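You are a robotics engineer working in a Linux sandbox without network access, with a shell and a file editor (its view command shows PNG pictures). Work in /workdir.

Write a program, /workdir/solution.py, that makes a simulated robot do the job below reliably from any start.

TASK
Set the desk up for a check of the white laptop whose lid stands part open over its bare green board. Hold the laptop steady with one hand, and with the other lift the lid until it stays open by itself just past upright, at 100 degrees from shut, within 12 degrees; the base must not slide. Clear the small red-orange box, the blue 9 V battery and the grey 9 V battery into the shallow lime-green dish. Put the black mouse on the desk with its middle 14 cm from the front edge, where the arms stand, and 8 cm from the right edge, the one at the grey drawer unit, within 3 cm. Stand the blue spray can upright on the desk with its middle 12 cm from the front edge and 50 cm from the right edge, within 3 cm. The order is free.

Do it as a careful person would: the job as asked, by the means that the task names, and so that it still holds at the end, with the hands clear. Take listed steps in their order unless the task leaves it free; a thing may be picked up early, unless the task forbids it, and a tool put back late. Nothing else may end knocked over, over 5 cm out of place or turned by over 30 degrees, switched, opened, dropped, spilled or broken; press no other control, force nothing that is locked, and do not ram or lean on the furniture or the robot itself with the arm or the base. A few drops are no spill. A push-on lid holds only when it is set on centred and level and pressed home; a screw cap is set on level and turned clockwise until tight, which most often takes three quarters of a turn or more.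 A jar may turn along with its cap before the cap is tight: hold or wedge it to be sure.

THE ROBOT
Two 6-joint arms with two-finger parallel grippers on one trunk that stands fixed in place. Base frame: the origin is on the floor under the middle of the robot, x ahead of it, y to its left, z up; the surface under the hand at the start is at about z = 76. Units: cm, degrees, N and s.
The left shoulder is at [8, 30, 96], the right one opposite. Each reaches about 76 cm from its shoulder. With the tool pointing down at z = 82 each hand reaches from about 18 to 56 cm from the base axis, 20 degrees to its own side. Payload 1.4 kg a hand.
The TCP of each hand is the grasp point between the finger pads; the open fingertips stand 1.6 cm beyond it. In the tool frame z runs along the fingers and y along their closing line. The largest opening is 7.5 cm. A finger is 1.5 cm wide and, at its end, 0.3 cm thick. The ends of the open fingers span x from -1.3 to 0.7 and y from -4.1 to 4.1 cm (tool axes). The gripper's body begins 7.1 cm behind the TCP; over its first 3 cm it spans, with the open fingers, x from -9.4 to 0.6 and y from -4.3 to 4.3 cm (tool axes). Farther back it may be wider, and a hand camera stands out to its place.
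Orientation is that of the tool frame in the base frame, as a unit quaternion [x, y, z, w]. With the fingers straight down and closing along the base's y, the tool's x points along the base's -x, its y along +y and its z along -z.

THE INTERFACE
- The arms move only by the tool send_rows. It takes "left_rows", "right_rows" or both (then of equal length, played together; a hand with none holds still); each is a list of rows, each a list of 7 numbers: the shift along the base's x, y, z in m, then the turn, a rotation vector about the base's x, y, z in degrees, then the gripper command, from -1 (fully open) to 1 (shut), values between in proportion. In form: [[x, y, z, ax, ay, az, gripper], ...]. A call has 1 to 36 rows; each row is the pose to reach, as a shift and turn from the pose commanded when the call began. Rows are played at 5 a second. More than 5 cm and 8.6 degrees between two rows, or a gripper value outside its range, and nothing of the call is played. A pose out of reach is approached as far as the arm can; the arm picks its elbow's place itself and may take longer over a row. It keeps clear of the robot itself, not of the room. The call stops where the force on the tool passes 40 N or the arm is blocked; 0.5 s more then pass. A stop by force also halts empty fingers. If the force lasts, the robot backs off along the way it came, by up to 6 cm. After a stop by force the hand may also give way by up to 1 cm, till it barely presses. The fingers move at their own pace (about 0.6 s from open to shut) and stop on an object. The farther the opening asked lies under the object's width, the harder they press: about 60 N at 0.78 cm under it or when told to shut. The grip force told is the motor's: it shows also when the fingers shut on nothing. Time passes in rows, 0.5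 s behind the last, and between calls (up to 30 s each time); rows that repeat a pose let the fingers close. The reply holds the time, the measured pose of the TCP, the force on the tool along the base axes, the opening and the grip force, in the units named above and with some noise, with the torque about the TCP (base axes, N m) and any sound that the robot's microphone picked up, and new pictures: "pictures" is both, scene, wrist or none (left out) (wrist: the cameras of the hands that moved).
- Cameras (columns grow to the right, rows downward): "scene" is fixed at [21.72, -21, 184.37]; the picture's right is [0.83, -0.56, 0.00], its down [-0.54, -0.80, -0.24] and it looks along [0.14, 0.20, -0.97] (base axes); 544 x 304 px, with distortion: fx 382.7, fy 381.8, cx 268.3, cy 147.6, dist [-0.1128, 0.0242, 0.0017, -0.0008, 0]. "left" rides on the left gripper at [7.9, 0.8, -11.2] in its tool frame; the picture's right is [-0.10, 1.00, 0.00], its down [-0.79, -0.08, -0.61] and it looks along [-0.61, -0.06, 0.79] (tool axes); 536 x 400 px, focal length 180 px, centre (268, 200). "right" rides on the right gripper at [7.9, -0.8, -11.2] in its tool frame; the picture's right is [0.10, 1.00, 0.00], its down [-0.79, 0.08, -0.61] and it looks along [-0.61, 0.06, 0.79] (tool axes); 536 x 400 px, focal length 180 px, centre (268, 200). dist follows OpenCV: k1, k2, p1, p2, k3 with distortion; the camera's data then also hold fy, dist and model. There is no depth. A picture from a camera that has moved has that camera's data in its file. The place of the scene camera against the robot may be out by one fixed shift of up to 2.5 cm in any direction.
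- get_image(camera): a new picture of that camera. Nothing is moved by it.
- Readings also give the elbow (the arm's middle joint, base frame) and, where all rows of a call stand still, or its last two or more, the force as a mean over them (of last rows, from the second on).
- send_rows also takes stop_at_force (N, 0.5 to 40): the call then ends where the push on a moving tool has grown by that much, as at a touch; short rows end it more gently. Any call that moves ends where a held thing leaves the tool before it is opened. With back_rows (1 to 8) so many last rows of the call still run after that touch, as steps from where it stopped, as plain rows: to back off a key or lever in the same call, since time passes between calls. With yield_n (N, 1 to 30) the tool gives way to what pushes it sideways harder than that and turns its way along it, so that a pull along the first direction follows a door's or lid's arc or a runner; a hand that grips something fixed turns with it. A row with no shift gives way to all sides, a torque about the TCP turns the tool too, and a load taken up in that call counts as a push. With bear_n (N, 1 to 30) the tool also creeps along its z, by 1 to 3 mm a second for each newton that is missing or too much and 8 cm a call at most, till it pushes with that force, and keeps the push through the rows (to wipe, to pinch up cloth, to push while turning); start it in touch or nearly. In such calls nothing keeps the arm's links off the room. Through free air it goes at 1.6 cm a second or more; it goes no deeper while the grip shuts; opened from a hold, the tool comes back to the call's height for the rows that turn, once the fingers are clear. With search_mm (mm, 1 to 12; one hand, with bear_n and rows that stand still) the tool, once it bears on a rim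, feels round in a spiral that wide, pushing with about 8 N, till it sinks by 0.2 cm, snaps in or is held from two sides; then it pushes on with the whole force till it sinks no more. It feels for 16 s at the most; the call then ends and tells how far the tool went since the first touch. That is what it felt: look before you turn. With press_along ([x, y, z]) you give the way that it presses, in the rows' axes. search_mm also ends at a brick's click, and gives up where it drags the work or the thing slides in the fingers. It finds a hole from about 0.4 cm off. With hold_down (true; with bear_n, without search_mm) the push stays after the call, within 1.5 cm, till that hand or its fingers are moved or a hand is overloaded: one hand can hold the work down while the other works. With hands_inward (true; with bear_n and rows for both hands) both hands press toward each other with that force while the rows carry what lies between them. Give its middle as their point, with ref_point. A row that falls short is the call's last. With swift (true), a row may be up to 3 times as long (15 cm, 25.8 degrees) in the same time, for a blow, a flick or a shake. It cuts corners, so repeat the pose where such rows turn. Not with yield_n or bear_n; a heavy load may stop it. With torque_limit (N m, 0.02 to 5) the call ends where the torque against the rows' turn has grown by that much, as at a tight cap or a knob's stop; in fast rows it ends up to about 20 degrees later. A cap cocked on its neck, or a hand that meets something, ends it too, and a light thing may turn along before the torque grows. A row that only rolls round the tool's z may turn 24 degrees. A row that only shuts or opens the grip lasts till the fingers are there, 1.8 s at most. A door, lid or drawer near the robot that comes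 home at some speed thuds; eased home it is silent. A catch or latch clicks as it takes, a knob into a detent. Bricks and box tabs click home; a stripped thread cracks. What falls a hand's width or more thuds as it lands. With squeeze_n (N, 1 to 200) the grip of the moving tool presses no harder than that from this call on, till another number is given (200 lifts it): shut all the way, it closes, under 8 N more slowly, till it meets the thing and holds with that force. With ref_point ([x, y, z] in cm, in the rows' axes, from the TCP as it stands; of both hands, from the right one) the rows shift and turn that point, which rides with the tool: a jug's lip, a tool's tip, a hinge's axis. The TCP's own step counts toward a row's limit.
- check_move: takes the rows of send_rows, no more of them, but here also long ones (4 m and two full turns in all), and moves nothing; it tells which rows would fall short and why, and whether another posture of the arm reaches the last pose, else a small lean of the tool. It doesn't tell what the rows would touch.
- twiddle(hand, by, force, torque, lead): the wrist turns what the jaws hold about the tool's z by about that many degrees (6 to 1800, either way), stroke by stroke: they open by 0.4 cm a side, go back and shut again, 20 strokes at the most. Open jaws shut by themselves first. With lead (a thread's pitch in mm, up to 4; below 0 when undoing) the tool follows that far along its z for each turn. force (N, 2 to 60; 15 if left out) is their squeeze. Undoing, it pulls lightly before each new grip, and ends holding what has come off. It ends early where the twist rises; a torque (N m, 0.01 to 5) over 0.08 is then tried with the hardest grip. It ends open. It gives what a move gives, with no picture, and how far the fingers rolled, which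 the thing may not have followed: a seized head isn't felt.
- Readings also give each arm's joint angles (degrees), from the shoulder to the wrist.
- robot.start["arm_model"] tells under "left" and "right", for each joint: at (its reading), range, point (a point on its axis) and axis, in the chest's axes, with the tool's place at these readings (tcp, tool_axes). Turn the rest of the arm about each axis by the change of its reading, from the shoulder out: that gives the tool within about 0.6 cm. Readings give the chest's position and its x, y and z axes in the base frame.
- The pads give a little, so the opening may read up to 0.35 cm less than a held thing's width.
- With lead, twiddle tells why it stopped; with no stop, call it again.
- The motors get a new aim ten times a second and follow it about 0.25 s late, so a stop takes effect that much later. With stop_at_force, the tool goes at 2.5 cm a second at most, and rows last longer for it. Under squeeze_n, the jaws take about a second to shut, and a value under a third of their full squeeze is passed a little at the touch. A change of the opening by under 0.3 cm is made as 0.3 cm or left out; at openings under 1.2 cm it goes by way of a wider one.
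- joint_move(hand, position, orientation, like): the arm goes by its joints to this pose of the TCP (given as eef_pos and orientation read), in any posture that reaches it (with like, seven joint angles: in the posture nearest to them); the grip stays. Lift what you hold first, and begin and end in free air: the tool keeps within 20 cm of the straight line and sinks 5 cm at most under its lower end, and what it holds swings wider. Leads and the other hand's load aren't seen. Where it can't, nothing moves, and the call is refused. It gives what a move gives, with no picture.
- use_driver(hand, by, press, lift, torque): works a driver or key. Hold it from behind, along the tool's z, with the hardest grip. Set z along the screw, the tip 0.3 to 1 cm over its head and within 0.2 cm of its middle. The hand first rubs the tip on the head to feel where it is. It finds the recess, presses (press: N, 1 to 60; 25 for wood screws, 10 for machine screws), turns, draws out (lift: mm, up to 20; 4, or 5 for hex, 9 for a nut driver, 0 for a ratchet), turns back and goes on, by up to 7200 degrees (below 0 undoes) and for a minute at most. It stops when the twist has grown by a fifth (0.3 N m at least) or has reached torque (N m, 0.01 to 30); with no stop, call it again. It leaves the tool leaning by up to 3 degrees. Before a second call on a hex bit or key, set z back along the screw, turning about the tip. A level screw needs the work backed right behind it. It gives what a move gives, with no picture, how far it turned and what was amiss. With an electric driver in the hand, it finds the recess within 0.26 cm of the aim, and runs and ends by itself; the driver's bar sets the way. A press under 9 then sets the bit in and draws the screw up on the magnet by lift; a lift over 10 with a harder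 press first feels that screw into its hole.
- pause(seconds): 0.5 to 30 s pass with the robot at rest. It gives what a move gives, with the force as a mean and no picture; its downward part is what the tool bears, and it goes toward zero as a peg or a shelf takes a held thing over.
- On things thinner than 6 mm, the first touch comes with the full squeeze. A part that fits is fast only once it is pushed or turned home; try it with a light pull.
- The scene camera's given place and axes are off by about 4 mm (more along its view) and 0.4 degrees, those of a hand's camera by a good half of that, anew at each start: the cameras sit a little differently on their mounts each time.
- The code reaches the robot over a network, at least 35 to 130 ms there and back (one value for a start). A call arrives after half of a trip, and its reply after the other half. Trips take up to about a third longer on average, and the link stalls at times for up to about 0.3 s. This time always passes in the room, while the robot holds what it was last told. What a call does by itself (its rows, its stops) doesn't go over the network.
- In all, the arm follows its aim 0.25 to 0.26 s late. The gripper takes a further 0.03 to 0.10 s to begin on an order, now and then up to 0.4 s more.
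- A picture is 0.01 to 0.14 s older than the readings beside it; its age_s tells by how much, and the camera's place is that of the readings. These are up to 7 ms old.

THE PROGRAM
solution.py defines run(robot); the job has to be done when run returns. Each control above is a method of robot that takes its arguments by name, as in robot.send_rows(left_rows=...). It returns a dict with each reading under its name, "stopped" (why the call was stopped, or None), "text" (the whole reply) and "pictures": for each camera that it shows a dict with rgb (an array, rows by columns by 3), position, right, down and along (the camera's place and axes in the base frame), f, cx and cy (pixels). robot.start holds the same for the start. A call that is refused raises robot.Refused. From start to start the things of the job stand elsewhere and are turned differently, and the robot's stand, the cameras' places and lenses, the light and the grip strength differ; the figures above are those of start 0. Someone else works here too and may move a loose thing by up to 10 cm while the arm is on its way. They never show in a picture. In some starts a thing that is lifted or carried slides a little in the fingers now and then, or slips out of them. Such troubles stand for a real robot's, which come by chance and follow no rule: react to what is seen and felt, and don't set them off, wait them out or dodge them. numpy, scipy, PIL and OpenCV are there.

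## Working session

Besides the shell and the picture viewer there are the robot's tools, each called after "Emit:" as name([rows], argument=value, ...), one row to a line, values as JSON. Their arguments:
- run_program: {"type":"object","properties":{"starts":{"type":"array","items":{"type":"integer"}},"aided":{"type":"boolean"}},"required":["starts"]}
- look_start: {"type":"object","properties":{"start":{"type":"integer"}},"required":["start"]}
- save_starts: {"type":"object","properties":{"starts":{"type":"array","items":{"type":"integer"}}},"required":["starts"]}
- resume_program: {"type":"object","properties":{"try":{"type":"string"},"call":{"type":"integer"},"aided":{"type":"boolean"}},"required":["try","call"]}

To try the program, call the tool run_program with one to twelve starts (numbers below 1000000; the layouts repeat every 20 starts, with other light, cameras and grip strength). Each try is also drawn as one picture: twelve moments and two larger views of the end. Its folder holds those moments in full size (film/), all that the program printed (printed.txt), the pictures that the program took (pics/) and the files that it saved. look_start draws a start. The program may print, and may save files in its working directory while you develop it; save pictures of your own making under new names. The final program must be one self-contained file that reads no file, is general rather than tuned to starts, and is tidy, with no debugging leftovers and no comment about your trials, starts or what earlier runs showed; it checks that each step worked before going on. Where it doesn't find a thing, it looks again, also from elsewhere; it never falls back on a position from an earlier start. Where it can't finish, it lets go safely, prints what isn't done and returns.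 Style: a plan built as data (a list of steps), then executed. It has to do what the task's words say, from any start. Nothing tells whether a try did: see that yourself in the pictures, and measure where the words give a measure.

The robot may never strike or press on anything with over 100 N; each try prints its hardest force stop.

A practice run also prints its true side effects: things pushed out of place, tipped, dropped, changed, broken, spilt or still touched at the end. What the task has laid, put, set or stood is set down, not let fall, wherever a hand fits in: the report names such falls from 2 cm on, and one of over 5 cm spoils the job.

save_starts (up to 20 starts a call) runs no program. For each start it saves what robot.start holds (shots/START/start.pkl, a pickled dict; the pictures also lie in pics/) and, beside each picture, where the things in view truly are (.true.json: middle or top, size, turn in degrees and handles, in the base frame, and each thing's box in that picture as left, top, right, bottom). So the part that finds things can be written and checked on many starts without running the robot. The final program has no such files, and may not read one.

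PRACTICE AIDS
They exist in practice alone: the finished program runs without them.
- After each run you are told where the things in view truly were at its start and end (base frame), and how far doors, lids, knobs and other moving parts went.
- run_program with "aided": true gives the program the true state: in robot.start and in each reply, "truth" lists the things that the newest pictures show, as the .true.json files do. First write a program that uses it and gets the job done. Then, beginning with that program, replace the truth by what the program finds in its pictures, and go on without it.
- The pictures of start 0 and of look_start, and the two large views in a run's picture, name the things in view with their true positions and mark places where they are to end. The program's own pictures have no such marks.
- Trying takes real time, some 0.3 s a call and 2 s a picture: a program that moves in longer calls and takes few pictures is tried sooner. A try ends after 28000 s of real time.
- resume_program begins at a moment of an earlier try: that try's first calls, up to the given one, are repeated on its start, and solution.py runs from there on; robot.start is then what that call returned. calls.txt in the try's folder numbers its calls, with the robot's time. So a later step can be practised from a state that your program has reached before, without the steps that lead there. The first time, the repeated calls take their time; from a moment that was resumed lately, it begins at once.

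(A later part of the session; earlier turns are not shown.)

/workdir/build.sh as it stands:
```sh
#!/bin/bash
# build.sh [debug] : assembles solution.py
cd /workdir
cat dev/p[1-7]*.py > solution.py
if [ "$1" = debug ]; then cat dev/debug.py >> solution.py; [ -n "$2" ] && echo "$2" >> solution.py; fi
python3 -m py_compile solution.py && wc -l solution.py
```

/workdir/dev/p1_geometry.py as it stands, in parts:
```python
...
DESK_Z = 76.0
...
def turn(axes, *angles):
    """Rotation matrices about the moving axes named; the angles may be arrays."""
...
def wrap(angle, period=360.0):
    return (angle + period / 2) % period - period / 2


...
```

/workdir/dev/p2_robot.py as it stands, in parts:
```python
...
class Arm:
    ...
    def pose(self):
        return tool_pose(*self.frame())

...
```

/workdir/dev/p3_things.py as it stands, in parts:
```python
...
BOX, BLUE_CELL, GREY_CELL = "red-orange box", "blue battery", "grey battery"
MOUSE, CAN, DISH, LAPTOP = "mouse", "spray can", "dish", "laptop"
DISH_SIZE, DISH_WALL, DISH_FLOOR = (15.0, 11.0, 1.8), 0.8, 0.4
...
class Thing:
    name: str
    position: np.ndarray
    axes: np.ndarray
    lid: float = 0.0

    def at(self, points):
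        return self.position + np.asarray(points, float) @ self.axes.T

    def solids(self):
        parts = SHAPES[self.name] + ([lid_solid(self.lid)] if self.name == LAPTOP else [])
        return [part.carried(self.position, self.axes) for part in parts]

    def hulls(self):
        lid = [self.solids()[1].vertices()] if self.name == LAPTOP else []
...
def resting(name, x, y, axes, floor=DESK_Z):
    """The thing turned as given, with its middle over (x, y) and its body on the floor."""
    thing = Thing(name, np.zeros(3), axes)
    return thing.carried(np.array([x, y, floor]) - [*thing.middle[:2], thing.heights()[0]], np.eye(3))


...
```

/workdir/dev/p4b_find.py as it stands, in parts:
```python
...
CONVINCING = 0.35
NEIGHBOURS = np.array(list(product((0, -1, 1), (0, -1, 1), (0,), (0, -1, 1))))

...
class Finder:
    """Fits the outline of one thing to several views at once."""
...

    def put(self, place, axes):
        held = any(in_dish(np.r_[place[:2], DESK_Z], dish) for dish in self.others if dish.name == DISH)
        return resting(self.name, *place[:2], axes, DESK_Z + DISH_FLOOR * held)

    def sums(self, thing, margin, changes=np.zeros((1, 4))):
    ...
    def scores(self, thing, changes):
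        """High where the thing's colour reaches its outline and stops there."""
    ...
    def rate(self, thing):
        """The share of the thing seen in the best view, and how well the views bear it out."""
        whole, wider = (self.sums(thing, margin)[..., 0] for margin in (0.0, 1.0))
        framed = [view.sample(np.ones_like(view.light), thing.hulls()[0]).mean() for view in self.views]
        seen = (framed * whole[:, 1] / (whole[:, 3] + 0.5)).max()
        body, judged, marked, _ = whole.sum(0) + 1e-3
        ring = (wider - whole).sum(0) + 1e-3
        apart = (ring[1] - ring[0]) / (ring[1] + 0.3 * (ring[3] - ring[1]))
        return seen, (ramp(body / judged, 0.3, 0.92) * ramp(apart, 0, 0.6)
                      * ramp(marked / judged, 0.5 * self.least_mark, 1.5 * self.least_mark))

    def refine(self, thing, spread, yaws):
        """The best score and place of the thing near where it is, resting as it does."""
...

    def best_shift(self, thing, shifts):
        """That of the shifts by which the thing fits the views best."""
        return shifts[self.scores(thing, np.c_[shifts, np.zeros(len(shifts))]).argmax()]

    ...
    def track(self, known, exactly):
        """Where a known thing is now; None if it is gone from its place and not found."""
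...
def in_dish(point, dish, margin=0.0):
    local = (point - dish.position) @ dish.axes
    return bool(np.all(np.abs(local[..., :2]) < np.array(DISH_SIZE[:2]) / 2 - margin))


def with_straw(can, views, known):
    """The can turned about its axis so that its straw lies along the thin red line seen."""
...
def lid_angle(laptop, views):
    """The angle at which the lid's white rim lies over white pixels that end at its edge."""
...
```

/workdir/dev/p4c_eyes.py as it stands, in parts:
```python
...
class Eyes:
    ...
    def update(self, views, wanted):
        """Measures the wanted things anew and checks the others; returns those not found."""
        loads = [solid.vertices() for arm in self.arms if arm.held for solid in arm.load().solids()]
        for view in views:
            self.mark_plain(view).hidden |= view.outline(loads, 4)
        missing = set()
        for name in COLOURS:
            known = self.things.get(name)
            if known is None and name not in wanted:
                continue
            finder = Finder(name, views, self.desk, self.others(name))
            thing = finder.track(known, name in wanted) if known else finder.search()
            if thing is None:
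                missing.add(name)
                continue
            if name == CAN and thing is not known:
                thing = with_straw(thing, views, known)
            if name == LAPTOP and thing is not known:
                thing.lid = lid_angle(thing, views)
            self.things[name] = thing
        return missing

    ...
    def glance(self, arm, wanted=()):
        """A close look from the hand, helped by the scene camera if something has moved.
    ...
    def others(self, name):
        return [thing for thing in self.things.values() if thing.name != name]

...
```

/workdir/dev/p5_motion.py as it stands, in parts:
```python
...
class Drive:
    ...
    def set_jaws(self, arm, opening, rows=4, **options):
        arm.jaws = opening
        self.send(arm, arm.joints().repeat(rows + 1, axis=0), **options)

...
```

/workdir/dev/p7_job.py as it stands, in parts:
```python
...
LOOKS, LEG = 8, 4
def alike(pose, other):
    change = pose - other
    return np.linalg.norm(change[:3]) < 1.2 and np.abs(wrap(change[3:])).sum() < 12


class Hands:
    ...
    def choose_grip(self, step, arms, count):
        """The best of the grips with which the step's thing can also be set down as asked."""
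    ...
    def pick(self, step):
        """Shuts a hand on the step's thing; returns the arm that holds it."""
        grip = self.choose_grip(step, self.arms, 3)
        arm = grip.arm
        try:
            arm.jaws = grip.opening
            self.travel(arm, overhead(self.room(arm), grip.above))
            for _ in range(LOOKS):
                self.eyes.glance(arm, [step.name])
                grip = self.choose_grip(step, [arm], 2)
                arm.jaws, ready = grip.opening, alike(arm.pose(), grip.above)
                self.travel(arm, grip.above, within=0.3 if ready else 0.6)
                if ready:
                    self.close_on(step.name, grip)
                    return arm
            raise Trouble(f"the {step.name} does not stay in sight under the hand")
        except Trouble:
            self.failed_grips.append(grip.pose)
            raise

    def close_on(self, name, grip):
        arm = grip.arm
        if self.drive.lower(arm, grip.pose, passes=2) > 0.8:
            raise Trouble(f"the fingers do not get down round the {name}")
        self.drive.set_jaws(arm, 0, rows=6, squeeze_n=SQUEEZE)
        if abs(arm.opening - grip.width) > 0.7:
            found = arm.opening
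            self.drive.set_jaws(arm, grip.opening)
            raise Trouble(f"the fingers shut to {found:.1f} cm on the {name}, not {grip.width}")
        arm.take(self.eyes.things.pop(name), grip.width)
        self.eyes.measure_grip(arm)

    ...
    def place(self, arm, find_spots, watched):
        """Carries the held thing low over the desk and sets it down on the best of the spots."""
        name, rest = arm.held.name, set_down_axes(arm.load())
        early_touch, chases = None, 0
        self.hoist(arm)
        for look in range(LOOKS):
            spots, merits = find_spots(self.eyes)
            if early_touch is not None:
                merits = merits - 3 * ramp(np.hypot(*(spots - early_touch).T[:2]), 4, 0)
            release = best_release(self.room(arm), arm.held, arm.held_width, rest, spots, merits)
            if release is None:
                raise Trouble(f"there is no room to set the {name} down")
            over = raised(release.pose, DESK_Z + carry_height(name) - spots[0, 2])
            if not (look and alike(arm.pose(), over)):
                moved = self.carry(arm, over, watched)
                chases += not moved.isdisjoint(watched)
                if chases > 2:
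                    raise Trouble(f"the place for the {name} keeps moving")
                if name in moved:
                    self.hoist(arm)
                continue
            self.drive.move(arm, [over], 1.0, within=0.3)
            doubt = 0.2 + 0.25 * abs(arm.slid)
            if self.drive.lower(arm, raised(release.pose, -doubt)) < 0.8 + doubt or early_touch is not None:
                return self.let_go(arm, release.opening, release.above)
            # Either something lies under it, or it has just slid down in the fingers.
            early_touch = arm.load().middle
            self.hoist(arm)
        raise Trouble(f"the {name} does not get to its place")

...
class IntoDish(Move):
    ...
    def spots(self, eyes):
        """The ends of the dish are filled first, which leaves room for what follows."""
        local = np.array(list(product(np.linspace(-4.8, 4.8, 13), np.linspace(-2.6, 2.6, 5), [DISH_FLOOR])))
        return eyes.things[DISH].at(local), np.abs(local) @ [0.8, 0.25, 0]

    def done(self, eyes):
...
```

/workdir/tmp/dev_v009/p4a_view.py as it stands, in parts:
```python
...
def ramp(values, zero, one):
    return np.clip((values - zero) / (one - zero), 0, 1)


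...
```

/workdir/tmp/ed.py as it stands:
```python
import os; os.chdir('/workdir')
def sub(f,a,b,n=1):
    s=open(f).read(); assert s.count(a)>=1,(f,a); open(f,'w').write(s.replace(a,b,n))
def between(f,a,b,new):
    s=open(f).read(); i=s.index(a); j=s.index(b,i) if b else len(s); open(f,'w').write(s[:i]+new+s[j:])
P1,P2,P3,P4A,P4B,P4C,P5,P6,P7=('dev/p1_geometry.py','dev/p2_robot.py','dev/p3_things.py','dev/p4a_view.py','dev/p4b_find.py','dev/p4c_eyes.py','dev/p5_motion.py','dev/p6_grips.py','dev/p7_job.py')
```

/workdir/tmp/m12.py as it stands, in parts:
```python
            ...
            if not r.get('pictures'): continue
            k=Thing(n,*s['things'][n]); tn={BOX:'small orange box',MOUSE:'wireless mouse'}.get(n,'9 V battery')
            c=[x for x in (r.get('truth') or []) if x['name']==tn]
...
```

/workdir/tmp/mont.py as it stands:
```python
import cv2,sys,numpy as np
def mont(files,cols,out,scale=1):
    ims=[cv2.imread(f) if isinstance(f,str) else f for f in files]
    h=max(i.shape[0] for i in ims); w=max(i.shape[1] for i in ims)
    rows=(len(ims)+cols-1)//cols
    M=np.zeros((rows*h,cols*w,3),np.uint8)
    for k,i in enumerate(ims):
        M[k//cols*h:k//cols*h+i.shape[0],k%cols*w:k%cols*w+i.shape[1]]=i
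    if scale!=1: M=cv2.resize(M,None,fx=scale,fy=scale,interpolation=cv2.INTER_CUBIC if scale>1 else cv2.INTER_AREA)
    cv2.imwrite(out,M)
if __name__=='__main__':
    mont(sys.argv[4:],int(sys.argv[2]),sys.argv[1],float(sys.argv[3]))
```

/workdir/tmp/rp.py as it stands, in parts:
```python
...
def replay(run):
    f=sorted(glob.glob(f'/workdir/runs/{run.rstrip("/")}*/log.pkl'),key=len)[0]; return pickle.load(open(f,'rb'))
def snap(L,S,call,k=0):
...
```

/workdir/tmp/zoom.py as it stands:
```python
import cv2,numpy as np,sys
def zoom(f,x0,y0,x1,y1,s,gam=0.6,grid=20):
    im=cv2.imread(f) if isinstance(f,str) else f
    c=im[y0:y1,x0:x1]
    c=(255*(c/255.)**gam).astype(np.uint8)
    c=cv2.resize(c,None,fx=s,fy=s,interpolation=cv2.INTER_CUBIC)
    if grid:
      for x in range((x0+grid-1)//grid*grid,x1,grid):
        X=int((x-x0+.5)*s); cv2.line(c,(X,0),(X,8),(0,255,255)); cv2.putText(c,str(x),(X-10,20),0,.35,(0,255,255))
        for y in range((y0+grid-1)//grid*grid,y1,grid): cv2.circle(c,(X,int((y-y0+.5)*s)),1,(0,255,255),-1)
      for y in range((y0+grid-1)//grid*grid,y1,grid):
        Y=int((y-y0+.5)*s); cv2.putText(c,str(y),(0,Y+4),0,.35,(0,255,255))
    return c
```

```bash
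cd /workdir/tmp; cat > m14.py <<'EOF'
from rp import *
TURNS=np.arange(-90,90,5.0); SH=np.linspace(-0.45,0.45,7)
def turn_scores(f,thing):
    ch=np.array(list(product(SH,SH,[0],TURNS-thing.yaw)))
    return f.scores(thing,ch).reshape(-1,len(TURNS)).max(0)
E={}
for run in sys.argv[1:]:
    L,S=replay(run); votes={}; cnt=Counter(); out={}
    for s in S:
        names=[n for n in s['wanted'] if n in (BLUE_CELL,GREY_CELL,BOX,MOUSE) and n in s['things'] or (not s['things'] and n in (BLUE_CELL,GREY_CELL,BOX,MOUSE))]
        if not names: continue
        k=[x for x in S if x['call']==s['call']].index(s) if len([x for x in S if x['call']==s['call']])==1 else 0
        V,desk,T,w=snap(L,S,s['call'],0)
        if not T:
            T={n:Thing(n,*x) for n,x in S[1]['things'].items()}
        tr=[x for v in V for x in (v.truth or [])]
        for n in names:
            if n not in T or in_dish(T[n].middle,T[DISH]): continue
            if cnt[n]>14: continue
            f=Finder(n,V,desk,[t for t in T.values() if t.name!=n]); t=f.track(T[n],True)
            if t is None or t is T[n] or not t.upright: continue
            c=[x for x in tr if x['name']=={BOX:'small orange box',MOUSE:'wireless mouse'}.get(n,'9 V battery')]
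            if not c: continue
            x=min(c,key=lambda x:np.linalg.norm(np.array(x['centre'])-t.middle)); cnt[n]+=1
            t0=time.time(); v=turn_scores(f,t); dt=time.time()-t0
            if n in votes and np.linalg.norm(votes[n][1]-t.middle)<1: v=v+votes[n][0]
            votes[n]=(v,t.middle)
            a,b=wrap(t.yaw-x['yaw'],180),wrap(TURNS[v.argmax()]-x['yaw'],180)
            out.setdefault(n,[]).append(f"{'S' if len(V)>1 else ''}{a:.0f}/{b:.0f}")
            if len(V)==1: E.setdefault(n,[]).append((a,b))
    for n in out: print(run,n[:4],' '.join(out[n]))
    del L,S
print(dt)
for n in E: e=np.abs(E[n]); print(n,e.mean(0),e.max(0))
EOF
python3 m14.py 017_start1/ 017_start15 017_start3 017_start4 017_start5 017_start7 012_start1/ 012_start2 012_start3 012_start14
```

```text
017_start1/ mous S4/1 S4/6 S5/6 -4/1 -2/1 S4/1 S2/1 S-0/1 S5/1 S-0/1 S-0/1 S5/1 S-0/1 S4/1
017_start1/ blue S-4/-4 S-4/-4 S-3/-4 S-3/-4 S-0/-4 -15/-9 11/-4 -23/-4 6/-4 -22/-4 6/-5 -20/-5 -54/-5 S-2/-5 -19/-5
017_start1/ grey S-17/9 S9/9 -1/-1 -1/-1
017_start1/ red- S6/5 -5/-5 5/0
017_start15 red- S4/7 S7/7 -3/2 2/2
017_start15 mous S1/1 S-0/1 S-0/1 S4/1 -3/1 -2/1 S0/-1 -2/-1 -1/-1 S1/0 S1/0 S1/0 S1/0 S2/0 S2/0
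017_start15 blue S-85/-84 S70/71 S70/71 S-15/71 S-13/71 S-10/71 -48/1 -4/1 14/1 -9/1 16/6 -6/1 16/6 -6/1 S-78/1
017_start15 grey S-14/17 -0/2 -3/-3
017_start3 mous S2/3 S3/3 S3/3 S2/3 S0/3 3/3 S-5/-3 1/-3 S8/8 S3/3
017_start3 grey S-6/-8 S-8/-8 7/2 1/2
017_start3 blue S-15/-15 S-20/-20 S42/-20 -5/-15 6/-5 0/0
017_start3 red- S1/0 2/0 4/5
017_start4 grey S-4/-2 S-2/-2 S-6/-2 0/3 -2/-2
017_start4 mous S10/12 S10/12 S13/12 S8/12 -0/7 -0/7 S8/5 S5/5 S5/5
017_start4 red- S2/2 -4/-3 1/-3
017_start4 blue S-15/-9 S-12/-9 5/1 -6/1
017_start5 mous S2/-2 S-1/-2 S2/-2 S3/3 -6/-2 -7/-2 S-3/-3 S-3/-3 S-0/-3 S-4/-3
017_start5 red- S14/13 -1/-2 3/3
017_start5 grey S10/11 S4/11 S25/11 1/1 -2/1
017_start5 blue S-10/-14 S-13/-14 -0/1 5/1
017_start7 red- S1/2 4/2 -0/7
017_start7 blue S13/14 S13/14 S14/14 -4/14 3/4
017_start7 mous S0/-1 S-4/-1 S-1/-1 S-2/-1 S-1/-1 S-1/-1 -4/-1 2/-1 S-1/0 S-1/0
017_start7 grey S15/15 S5/5 S5/5 -5/0 -8/-5
012_start1/ mous S5/6 S4/6 S2/6 -2/1 -3/1 S4/1 S4/1 S1/1 S4/1 S-0/1 S5/1 S5/1 S5/1 S2/1 S-0/1
012_start1/ red- S8/5 -5/0 5/0
012_start1/ grey S6/9 S9/9 -1/-1 -1/-1
012_start1/ blue S-5/-4 S-4/-4 S-2/-4 S-3/-4 S5/-4 S2/-4 S5/1 S10/1 S7/1 S6/1 -12/-4 S7/-4 27/26 -8/-9 10/1
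012_start2 grey S-10/-8 S2/-8 S2/2 -8/-8 -14/-13
012_start2 mous S-1/-2 S-1/-2 S-1/-2 S-2/-2 0/-2 0/-2 S2/-2 S-3/-2 S-2/-2 S-3/-2 S-2/-2 S-1/-2 S-4/-2 S-1/-2
012_start2 red- S-6/-9 6/-4 -4/-4
012_start2 blue S2/2 S1/2 -23/-3 2/2 13/7
012_start3 red- S4/5 -1/0 4/0
012_start3 blue S39/-20 S-22/-20 S36/-20 1/-10 -4/-10
012_start3 grey S-9/-8 S-7/-8 -10/-8 6/-3 -6/-3
012_start3 mous S3/3 S3/3 S3/3 S3/3 S2/3 3/3 S5/4
012_start14 mous S0/-2 S3/3 S2/3 S0/3 0/3 0/3 2/-2 S3/4 S3/4 S4/4 S3/4 S2/4 S2/4 S4/4 S4/4
012_start14 grey S-9/-8 S-9/-8 S-9/-8 2/-3 1/-3
012_start14 blue S-11/-11 S-16/-11 8/-11 -1/-6
012_start14 red- S11/12 -4/-3 4/2 -0/2
0.39804530143737793
red-orange box [3.3  2.33] [6. 7.]
grey battery [3.79 3.14] [14.25 13.  ]
mouse [2.11 2.23] [7. 7.]
blue battery [11.8   5.24] [53.75 26.  ]
```

```bash
cd /workdir/tmp; cat > e1.py <<'EOF'
from ed import *
sub(P3,"    lid: float = 0.0\n","    lid: float = 0.0\n    turn_scores: np.ndarray = 0.0\n")
sub(P4B,"NEIGHBOURS = np","TURNS = np.arange(-90, 90, 5.0)\nNEIGHBOURS = np")
sub(P4B,'''    def best_shift(self''','''    def steadied(self, thing, known):
        """The upright thing turned as all looks agree that were taken since it last moved."""
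        offsets = np.linspace(-0.4, 0.4, 5)
        changes = np.array(list(product(offsets, offsets, [0], TURNS - thing.yaw)))
        scores = self.scores(thing, changes).reshape(-1, len(TURNS)).max(0)
        if known and np.linalg.norm(thing.middle - known.middle) < 1:
            scores = scores + 0.8 * known.turn_scores
        best = self.refine(self.put(thing.middle, turn("Z", TURNS[scores.argmax()])), 0.4, [0])[1]
        return replace(best, turn_scores=scores)

    def best_shift(self''')
sub(P4B,'''    def put(self, place, axes):
        held = any(in_dish(np.r_[place[:2], DESK_Z], dish) for dish in self.others if dish.name == DISH)
        return resting(self.name, *place[:2], axes, DESK_Z + DISH_FLOOR * held)
''','''    def in_dish(self, place):
        return any(in_dish(np.r_[place[:2], DESK_Z], dish) for dish in self.others if dish.name == DISH)

    def put(self, place, axes):
        return resting(self.name, *place[:2], axes, DESK_Z + DISH_FLOOR * self.in_dish(place))
''')
sub(P4B,'''        return seen, (ramp(body / judged, 0.3, 0.92) * ramp(apart, 0, 0.6)
                      * ramp(marked / judged, 0.5 * self.least_mark, 1.5 * self.least_mark))''','''        least_mark = self.least_mark * (0.4 if self.in_dish(thing.middle) else 1)
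        return seen, (ramp(body / judged, 0.3, 0.92) * ramp(apart, 0, 0.6)
                      * ramp(marked / judged / least_mark, 0.5, 1.5))''')
sub(P4C,'''            if name == CAN and thing is not known:
                thing = with_straw(thing, views, known)
            if name == LAPTOP and thing is not known:
                thing.lid = lid_angle(thing, views)
            self.things[name] = thing
''','''            if thing is known:
                continue
            if name == CAN:
                thing = with_straw(thing, views, known)
            elif name == LAPTOP:
                thing.lid = lid_angle(thing, views)
            elif name != DISH and thing.upright:
                thing = finder.steadied(thing, known)
            self.things[name] = thing
''')
sub(P7,'''            for _ in range(LOOKS):
                self.eyes.glance(arm, [step.name])
                grip = self.choose_grip(step, [arm], 2)
                arm.jaws, ready = grip.opening, alike(arm.pose(), grip.above)
''','''            for look in range(LOOKS):
                moved = step.name in self.eyes.glance(arm, [step.name])
                grip = self.choose_grip(step, [arm], 2)
                arm.jaws = grip.opening
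                ready = alike(arm.pose(), grip.above) or (look > 3 and not moved)
''')
sub(P7,'''f"the {step.name} does not stay in sight under the hand"''','''f"the {step.name} does not stay in its place"''')
sub(P7,'''        return eyes.things[DISH].at(local), np.abs(local) @ [0.8, 0.25, 0]
''','''        spots = eyes.things[DISH].at(local)
        crowding = sum(ramp(np.hypot(*(spots - thing.middle).T[:2]), 5.5, 3)
                       for thing in eyes.others(self.name) if thing.name != DISH)
        return spots, np.abs(local) @ [0.8, 0.25, 0] - 1.5 * crowding
''')
EOF
python3 e1.py; cd ..; ./build.sh debug; cat tmp/t13.py; grep -n "look 3" runs/017_start4/debug.txt | cut -c1-420 | sed -n 3,6p
```

```text
1823 solution.py
# offline planning test with true things, free order; args: start[:seed]
from ds import *
class R:
    Refused=ValueError
def free_spot(E,t):
    return min(gaps(t.balls()[None],E.solids(t.name)+[E.desk.mat()])[0]-1.5,E.desk.measure(t.middle).min()-(6 if t.name==DISH else 2.5))>0 and (t.name==DISH or not in_dish(t.middle,E.things[DISH],-2))
for arg in sys.argv[1:]:
    s,*seed=map(int,arg.split(':'))
    st,T=load(s); r=R(); r.start=st; H=Hands(r); E=H.eyes; E.things,E.desk=truth(T); note=''
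    if seed:
        rng=np.random.default_rng(seed[0]*100+s)
        for n in rng.choice([BOX,BLUE_CELL,GREY_CELL,MOUSE,CAN],2,replace=False):
            for _ in range(50):
                t=E.things[n]; p=t.middle+rng.uniform(3,10)*heading(rng.uniform(0,360)); ax=turn('Z',rng.uniform(0,360))
                if seed[0]>=100: ax=ax@RESTS[n][min(1,len(RESTS[n])-1)]
                if n==CAN and seed[0]>=100: ax=ax@turn('Z',rng.uniform(75,285))
                t=resting(n,*p[:2],ax)
                if free_spot(E,t): E.things[n]=t; note+=f' {n[:4]}@{E.desk.measure(t.middle).round()}'; break
    def put(a,p): a.read_position,a.read_axes=p[:3].copy(),tool_axes(p)
    def go(a,route,step=3,within=None):
        put(a,route[-1]); a.opening=a.jaws if not a.held else a.opening
    H.drive.move=go; H.drive.follow=go
    for a in H.arms: put(a,VANTAGES[0]*MIRROR[a.side])
    out=f'{arg}{note}:'; todo=list(PLAN[:5]); t0=time.time()
    while todo:
      step=next_step(todo,H); todo.remove(step)
      try:
        g=H.choose_grip(step,H.arms,3); a=g.arm; a.jaws=g.opening
        H.travel(a,overhead(H.room(a),g.above)); H.travel(a,g.above,.5); put(a,g.pose); a.opening=g.width; th=E.things.pop(step.name); a.take(th,g.width); put(a,raised(g.pose,carry_height(step.name)))
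        rel=best_release(H.room(a),a.held,g.width,set_down_axes(th),*step.spots(E)); over=raised(rel.pose,carry_height(step.name)-(0.4 if step.watched else 0))
        way=H.room(a).route(over,np.vstack([hand_balls(a.opening),a.held.balls()]),1.4,E.ground); top=max(way[:,2])-max(over[2],a.pose()[2])
        put(a,rel.pose); H.forget_load(a); a.opening=a.jaws=rel.opening; put(a,rel.above); H.park(a)
        out+=f' | {step.name[:4]} {a.side[0]} p{g.pose[4]:.0f} {g.merit:.1f}/{rel.merit:.1f}'+(f' UP{top:.1f}' if top>.3 else '')
      except Trouble as e:
        out+=f' | TROUBLE {step.name[:4]} {str(e)[9:24]}'
        pickle.dump(({n:(t.position,t.axes,t.lid) for n,t in E.things.items()},(E.desk.corner,E.desk.yaw),step.name,s),open(f'fail_{arg}_{step.name[:4]}.pkl','wb'))
        for a in H.arms:
            if a.held: H.forget_load(a)
            put(a,VANTAGES[0]*MIRROR[a.side])
    print(out,f'{time.time()-t0:.0f}s',flush=True)
53:[ 64 t=106.0] look 3  | lapt 56.7,-14.1 -10 lid 54 (e -0.0,0.2 0) | dish 33.8,-5.5 7 (e 0.1,0.2 -0) | spra 48.1,21.8 -171 (e 0.3,-0.1 17) | mous 23.2,-20.8 66 (e -0.1,0.1 13) | grey 39.7,-19.1 -89 (e 0.1,-0.0 -6) | red- 29.9,-6.2 -81 (e 0.1,0.2 -4) | blue 38.0,-5.3 29 (e 0.1,0.0 22)  0.7s
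82:[ 97 t=152.9] look 3  | lapt 56.7,-14.2 -10 lid 54 (e 0.0,0.1 0) | dish 33.9,-5.6 7 (e 0.2,0.1 -0) | spra 48.1,21.8 -171 (e 0.3,-0.1 17) | mous 23.2,-20.8 61 (e -0.1,0.1 8) | red- 29.9,-6.2 -75 (e 0.1,0.2 2) | grey 37.3,-2.5 -84 (e 0.5,0.1 2) MISSING {'blue battery'} 1.6s
83:[102 t=160.2] look 3  | blue 38.1,-5.1 11 (e 0.2,0.2 4)  0.6s
101:[129 t=205.9] look 3  | lapt 56.7,-14.2 -10 lid 54 (e -0.0,0.1 0) | dish 33.8,-5.5 7 (e 0.1,0.2 -0) | spra 48.0,21.8 -168 (e 0.2,-0.1 20) | red- 29.9,-6.2 -79 (e 0.1,0.2 -2) | grey 37.2,-2.7 -80 (e 0.4,-0.1 6) | mous 34.3,-26.2 63 (e 0.3,0.0 8) MISSING {'blue battery'} 1.0s
```

```bash
cd /workdir/tmp; cat > e2.py <<'EOF'
from ed import *
sub(P7,'''            found = arm.opening
            self.drive.set_jaws(arm, grip.opening)
''','''            found = arm.opening
            self.eyes.things[name].turn_scores = 0
            self.drive.set_jaws(arm, grip.opening)
''')
EOF
python3 e2.py; cd ..; ./build.sh debug; cd tmp; (timeout 550 python3 t13.py 0 4 9 10 13 > o1.txt &  timeout 550 python3 t13.py 1 2 3 11 14 > o2.txt; wait); cat o1.txt o2.txt
```

```text
1824 solution.py
0: | red- l p-10 5.1/10.8 | blue l p0 5.0/10.6 | grey r p0 5.5/5.8 | mous r p-10 4.8/7.9 | spra l p30 4.0/7.9 19s
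4: | red- r p10 5.7/10.8 | blue l p10 5.3/11.2 | grey r p10 5.5/6.6 | mous r p-10 4.7/7.9 | spra l p10 4.1/7.4 18s
9: | red- l p10 5.4/10.2 | blue l p10 5.5/9.8 | spra l p-30 4.1/7.9 | grey l p30 4.0/10.0 | mous r p0 4.0/7.9 24s
10: | red- r p10 5.5/10.5 | grey r p10 5.5/11.2 | mous r p10 5.4/7.9 | spra l p10 4.0/7.4 | blue r p30 4.1/8.3 24s
13: | red- l p10 5.5/10.8 | blue l p0 5.6/11.3 | grey r p0 5.6/7.0 | mous r p-10 5.0/7.9 | spra l p-30 4.1/7.9 18s
1: | red- l p10 5.6/10.8 | grey r p10 5.6/11.2 | mous r p10 5.3/7.9 | spra l p20 4.0/7.5 | blue l p40 3.5/8.3 20s
2: | red- l p0 5.2/10.6 | blue l p20 5.2/11.0 | grey r p10 5.2/7.1 | mous r p10 5.4/7.9 | spra l p-30 4.1/7.9 14s
3: | red- l p0 5.4/10.3 | blue l p0 5.5/9.3 | grey l p0 5.3/5.8 | spra l p40 4.1/7.4 | mous r p-10 4.1/7.9 23s
11: | red- l p-10 5.2/10.8 | blue l p10 5.6/11.2 | grey r p0 4.5/8.6 | mous r p0 5.0/7.9 | spra l p10 4.1/7.4 19s
14: | blue l p40 4.7/9.9 | grey r p0 5.2/10.9 | mous r p-10 4.9/7.9 | spra l p10 4.0/7.4 | red- l p0 4.5/8.0 25s
```

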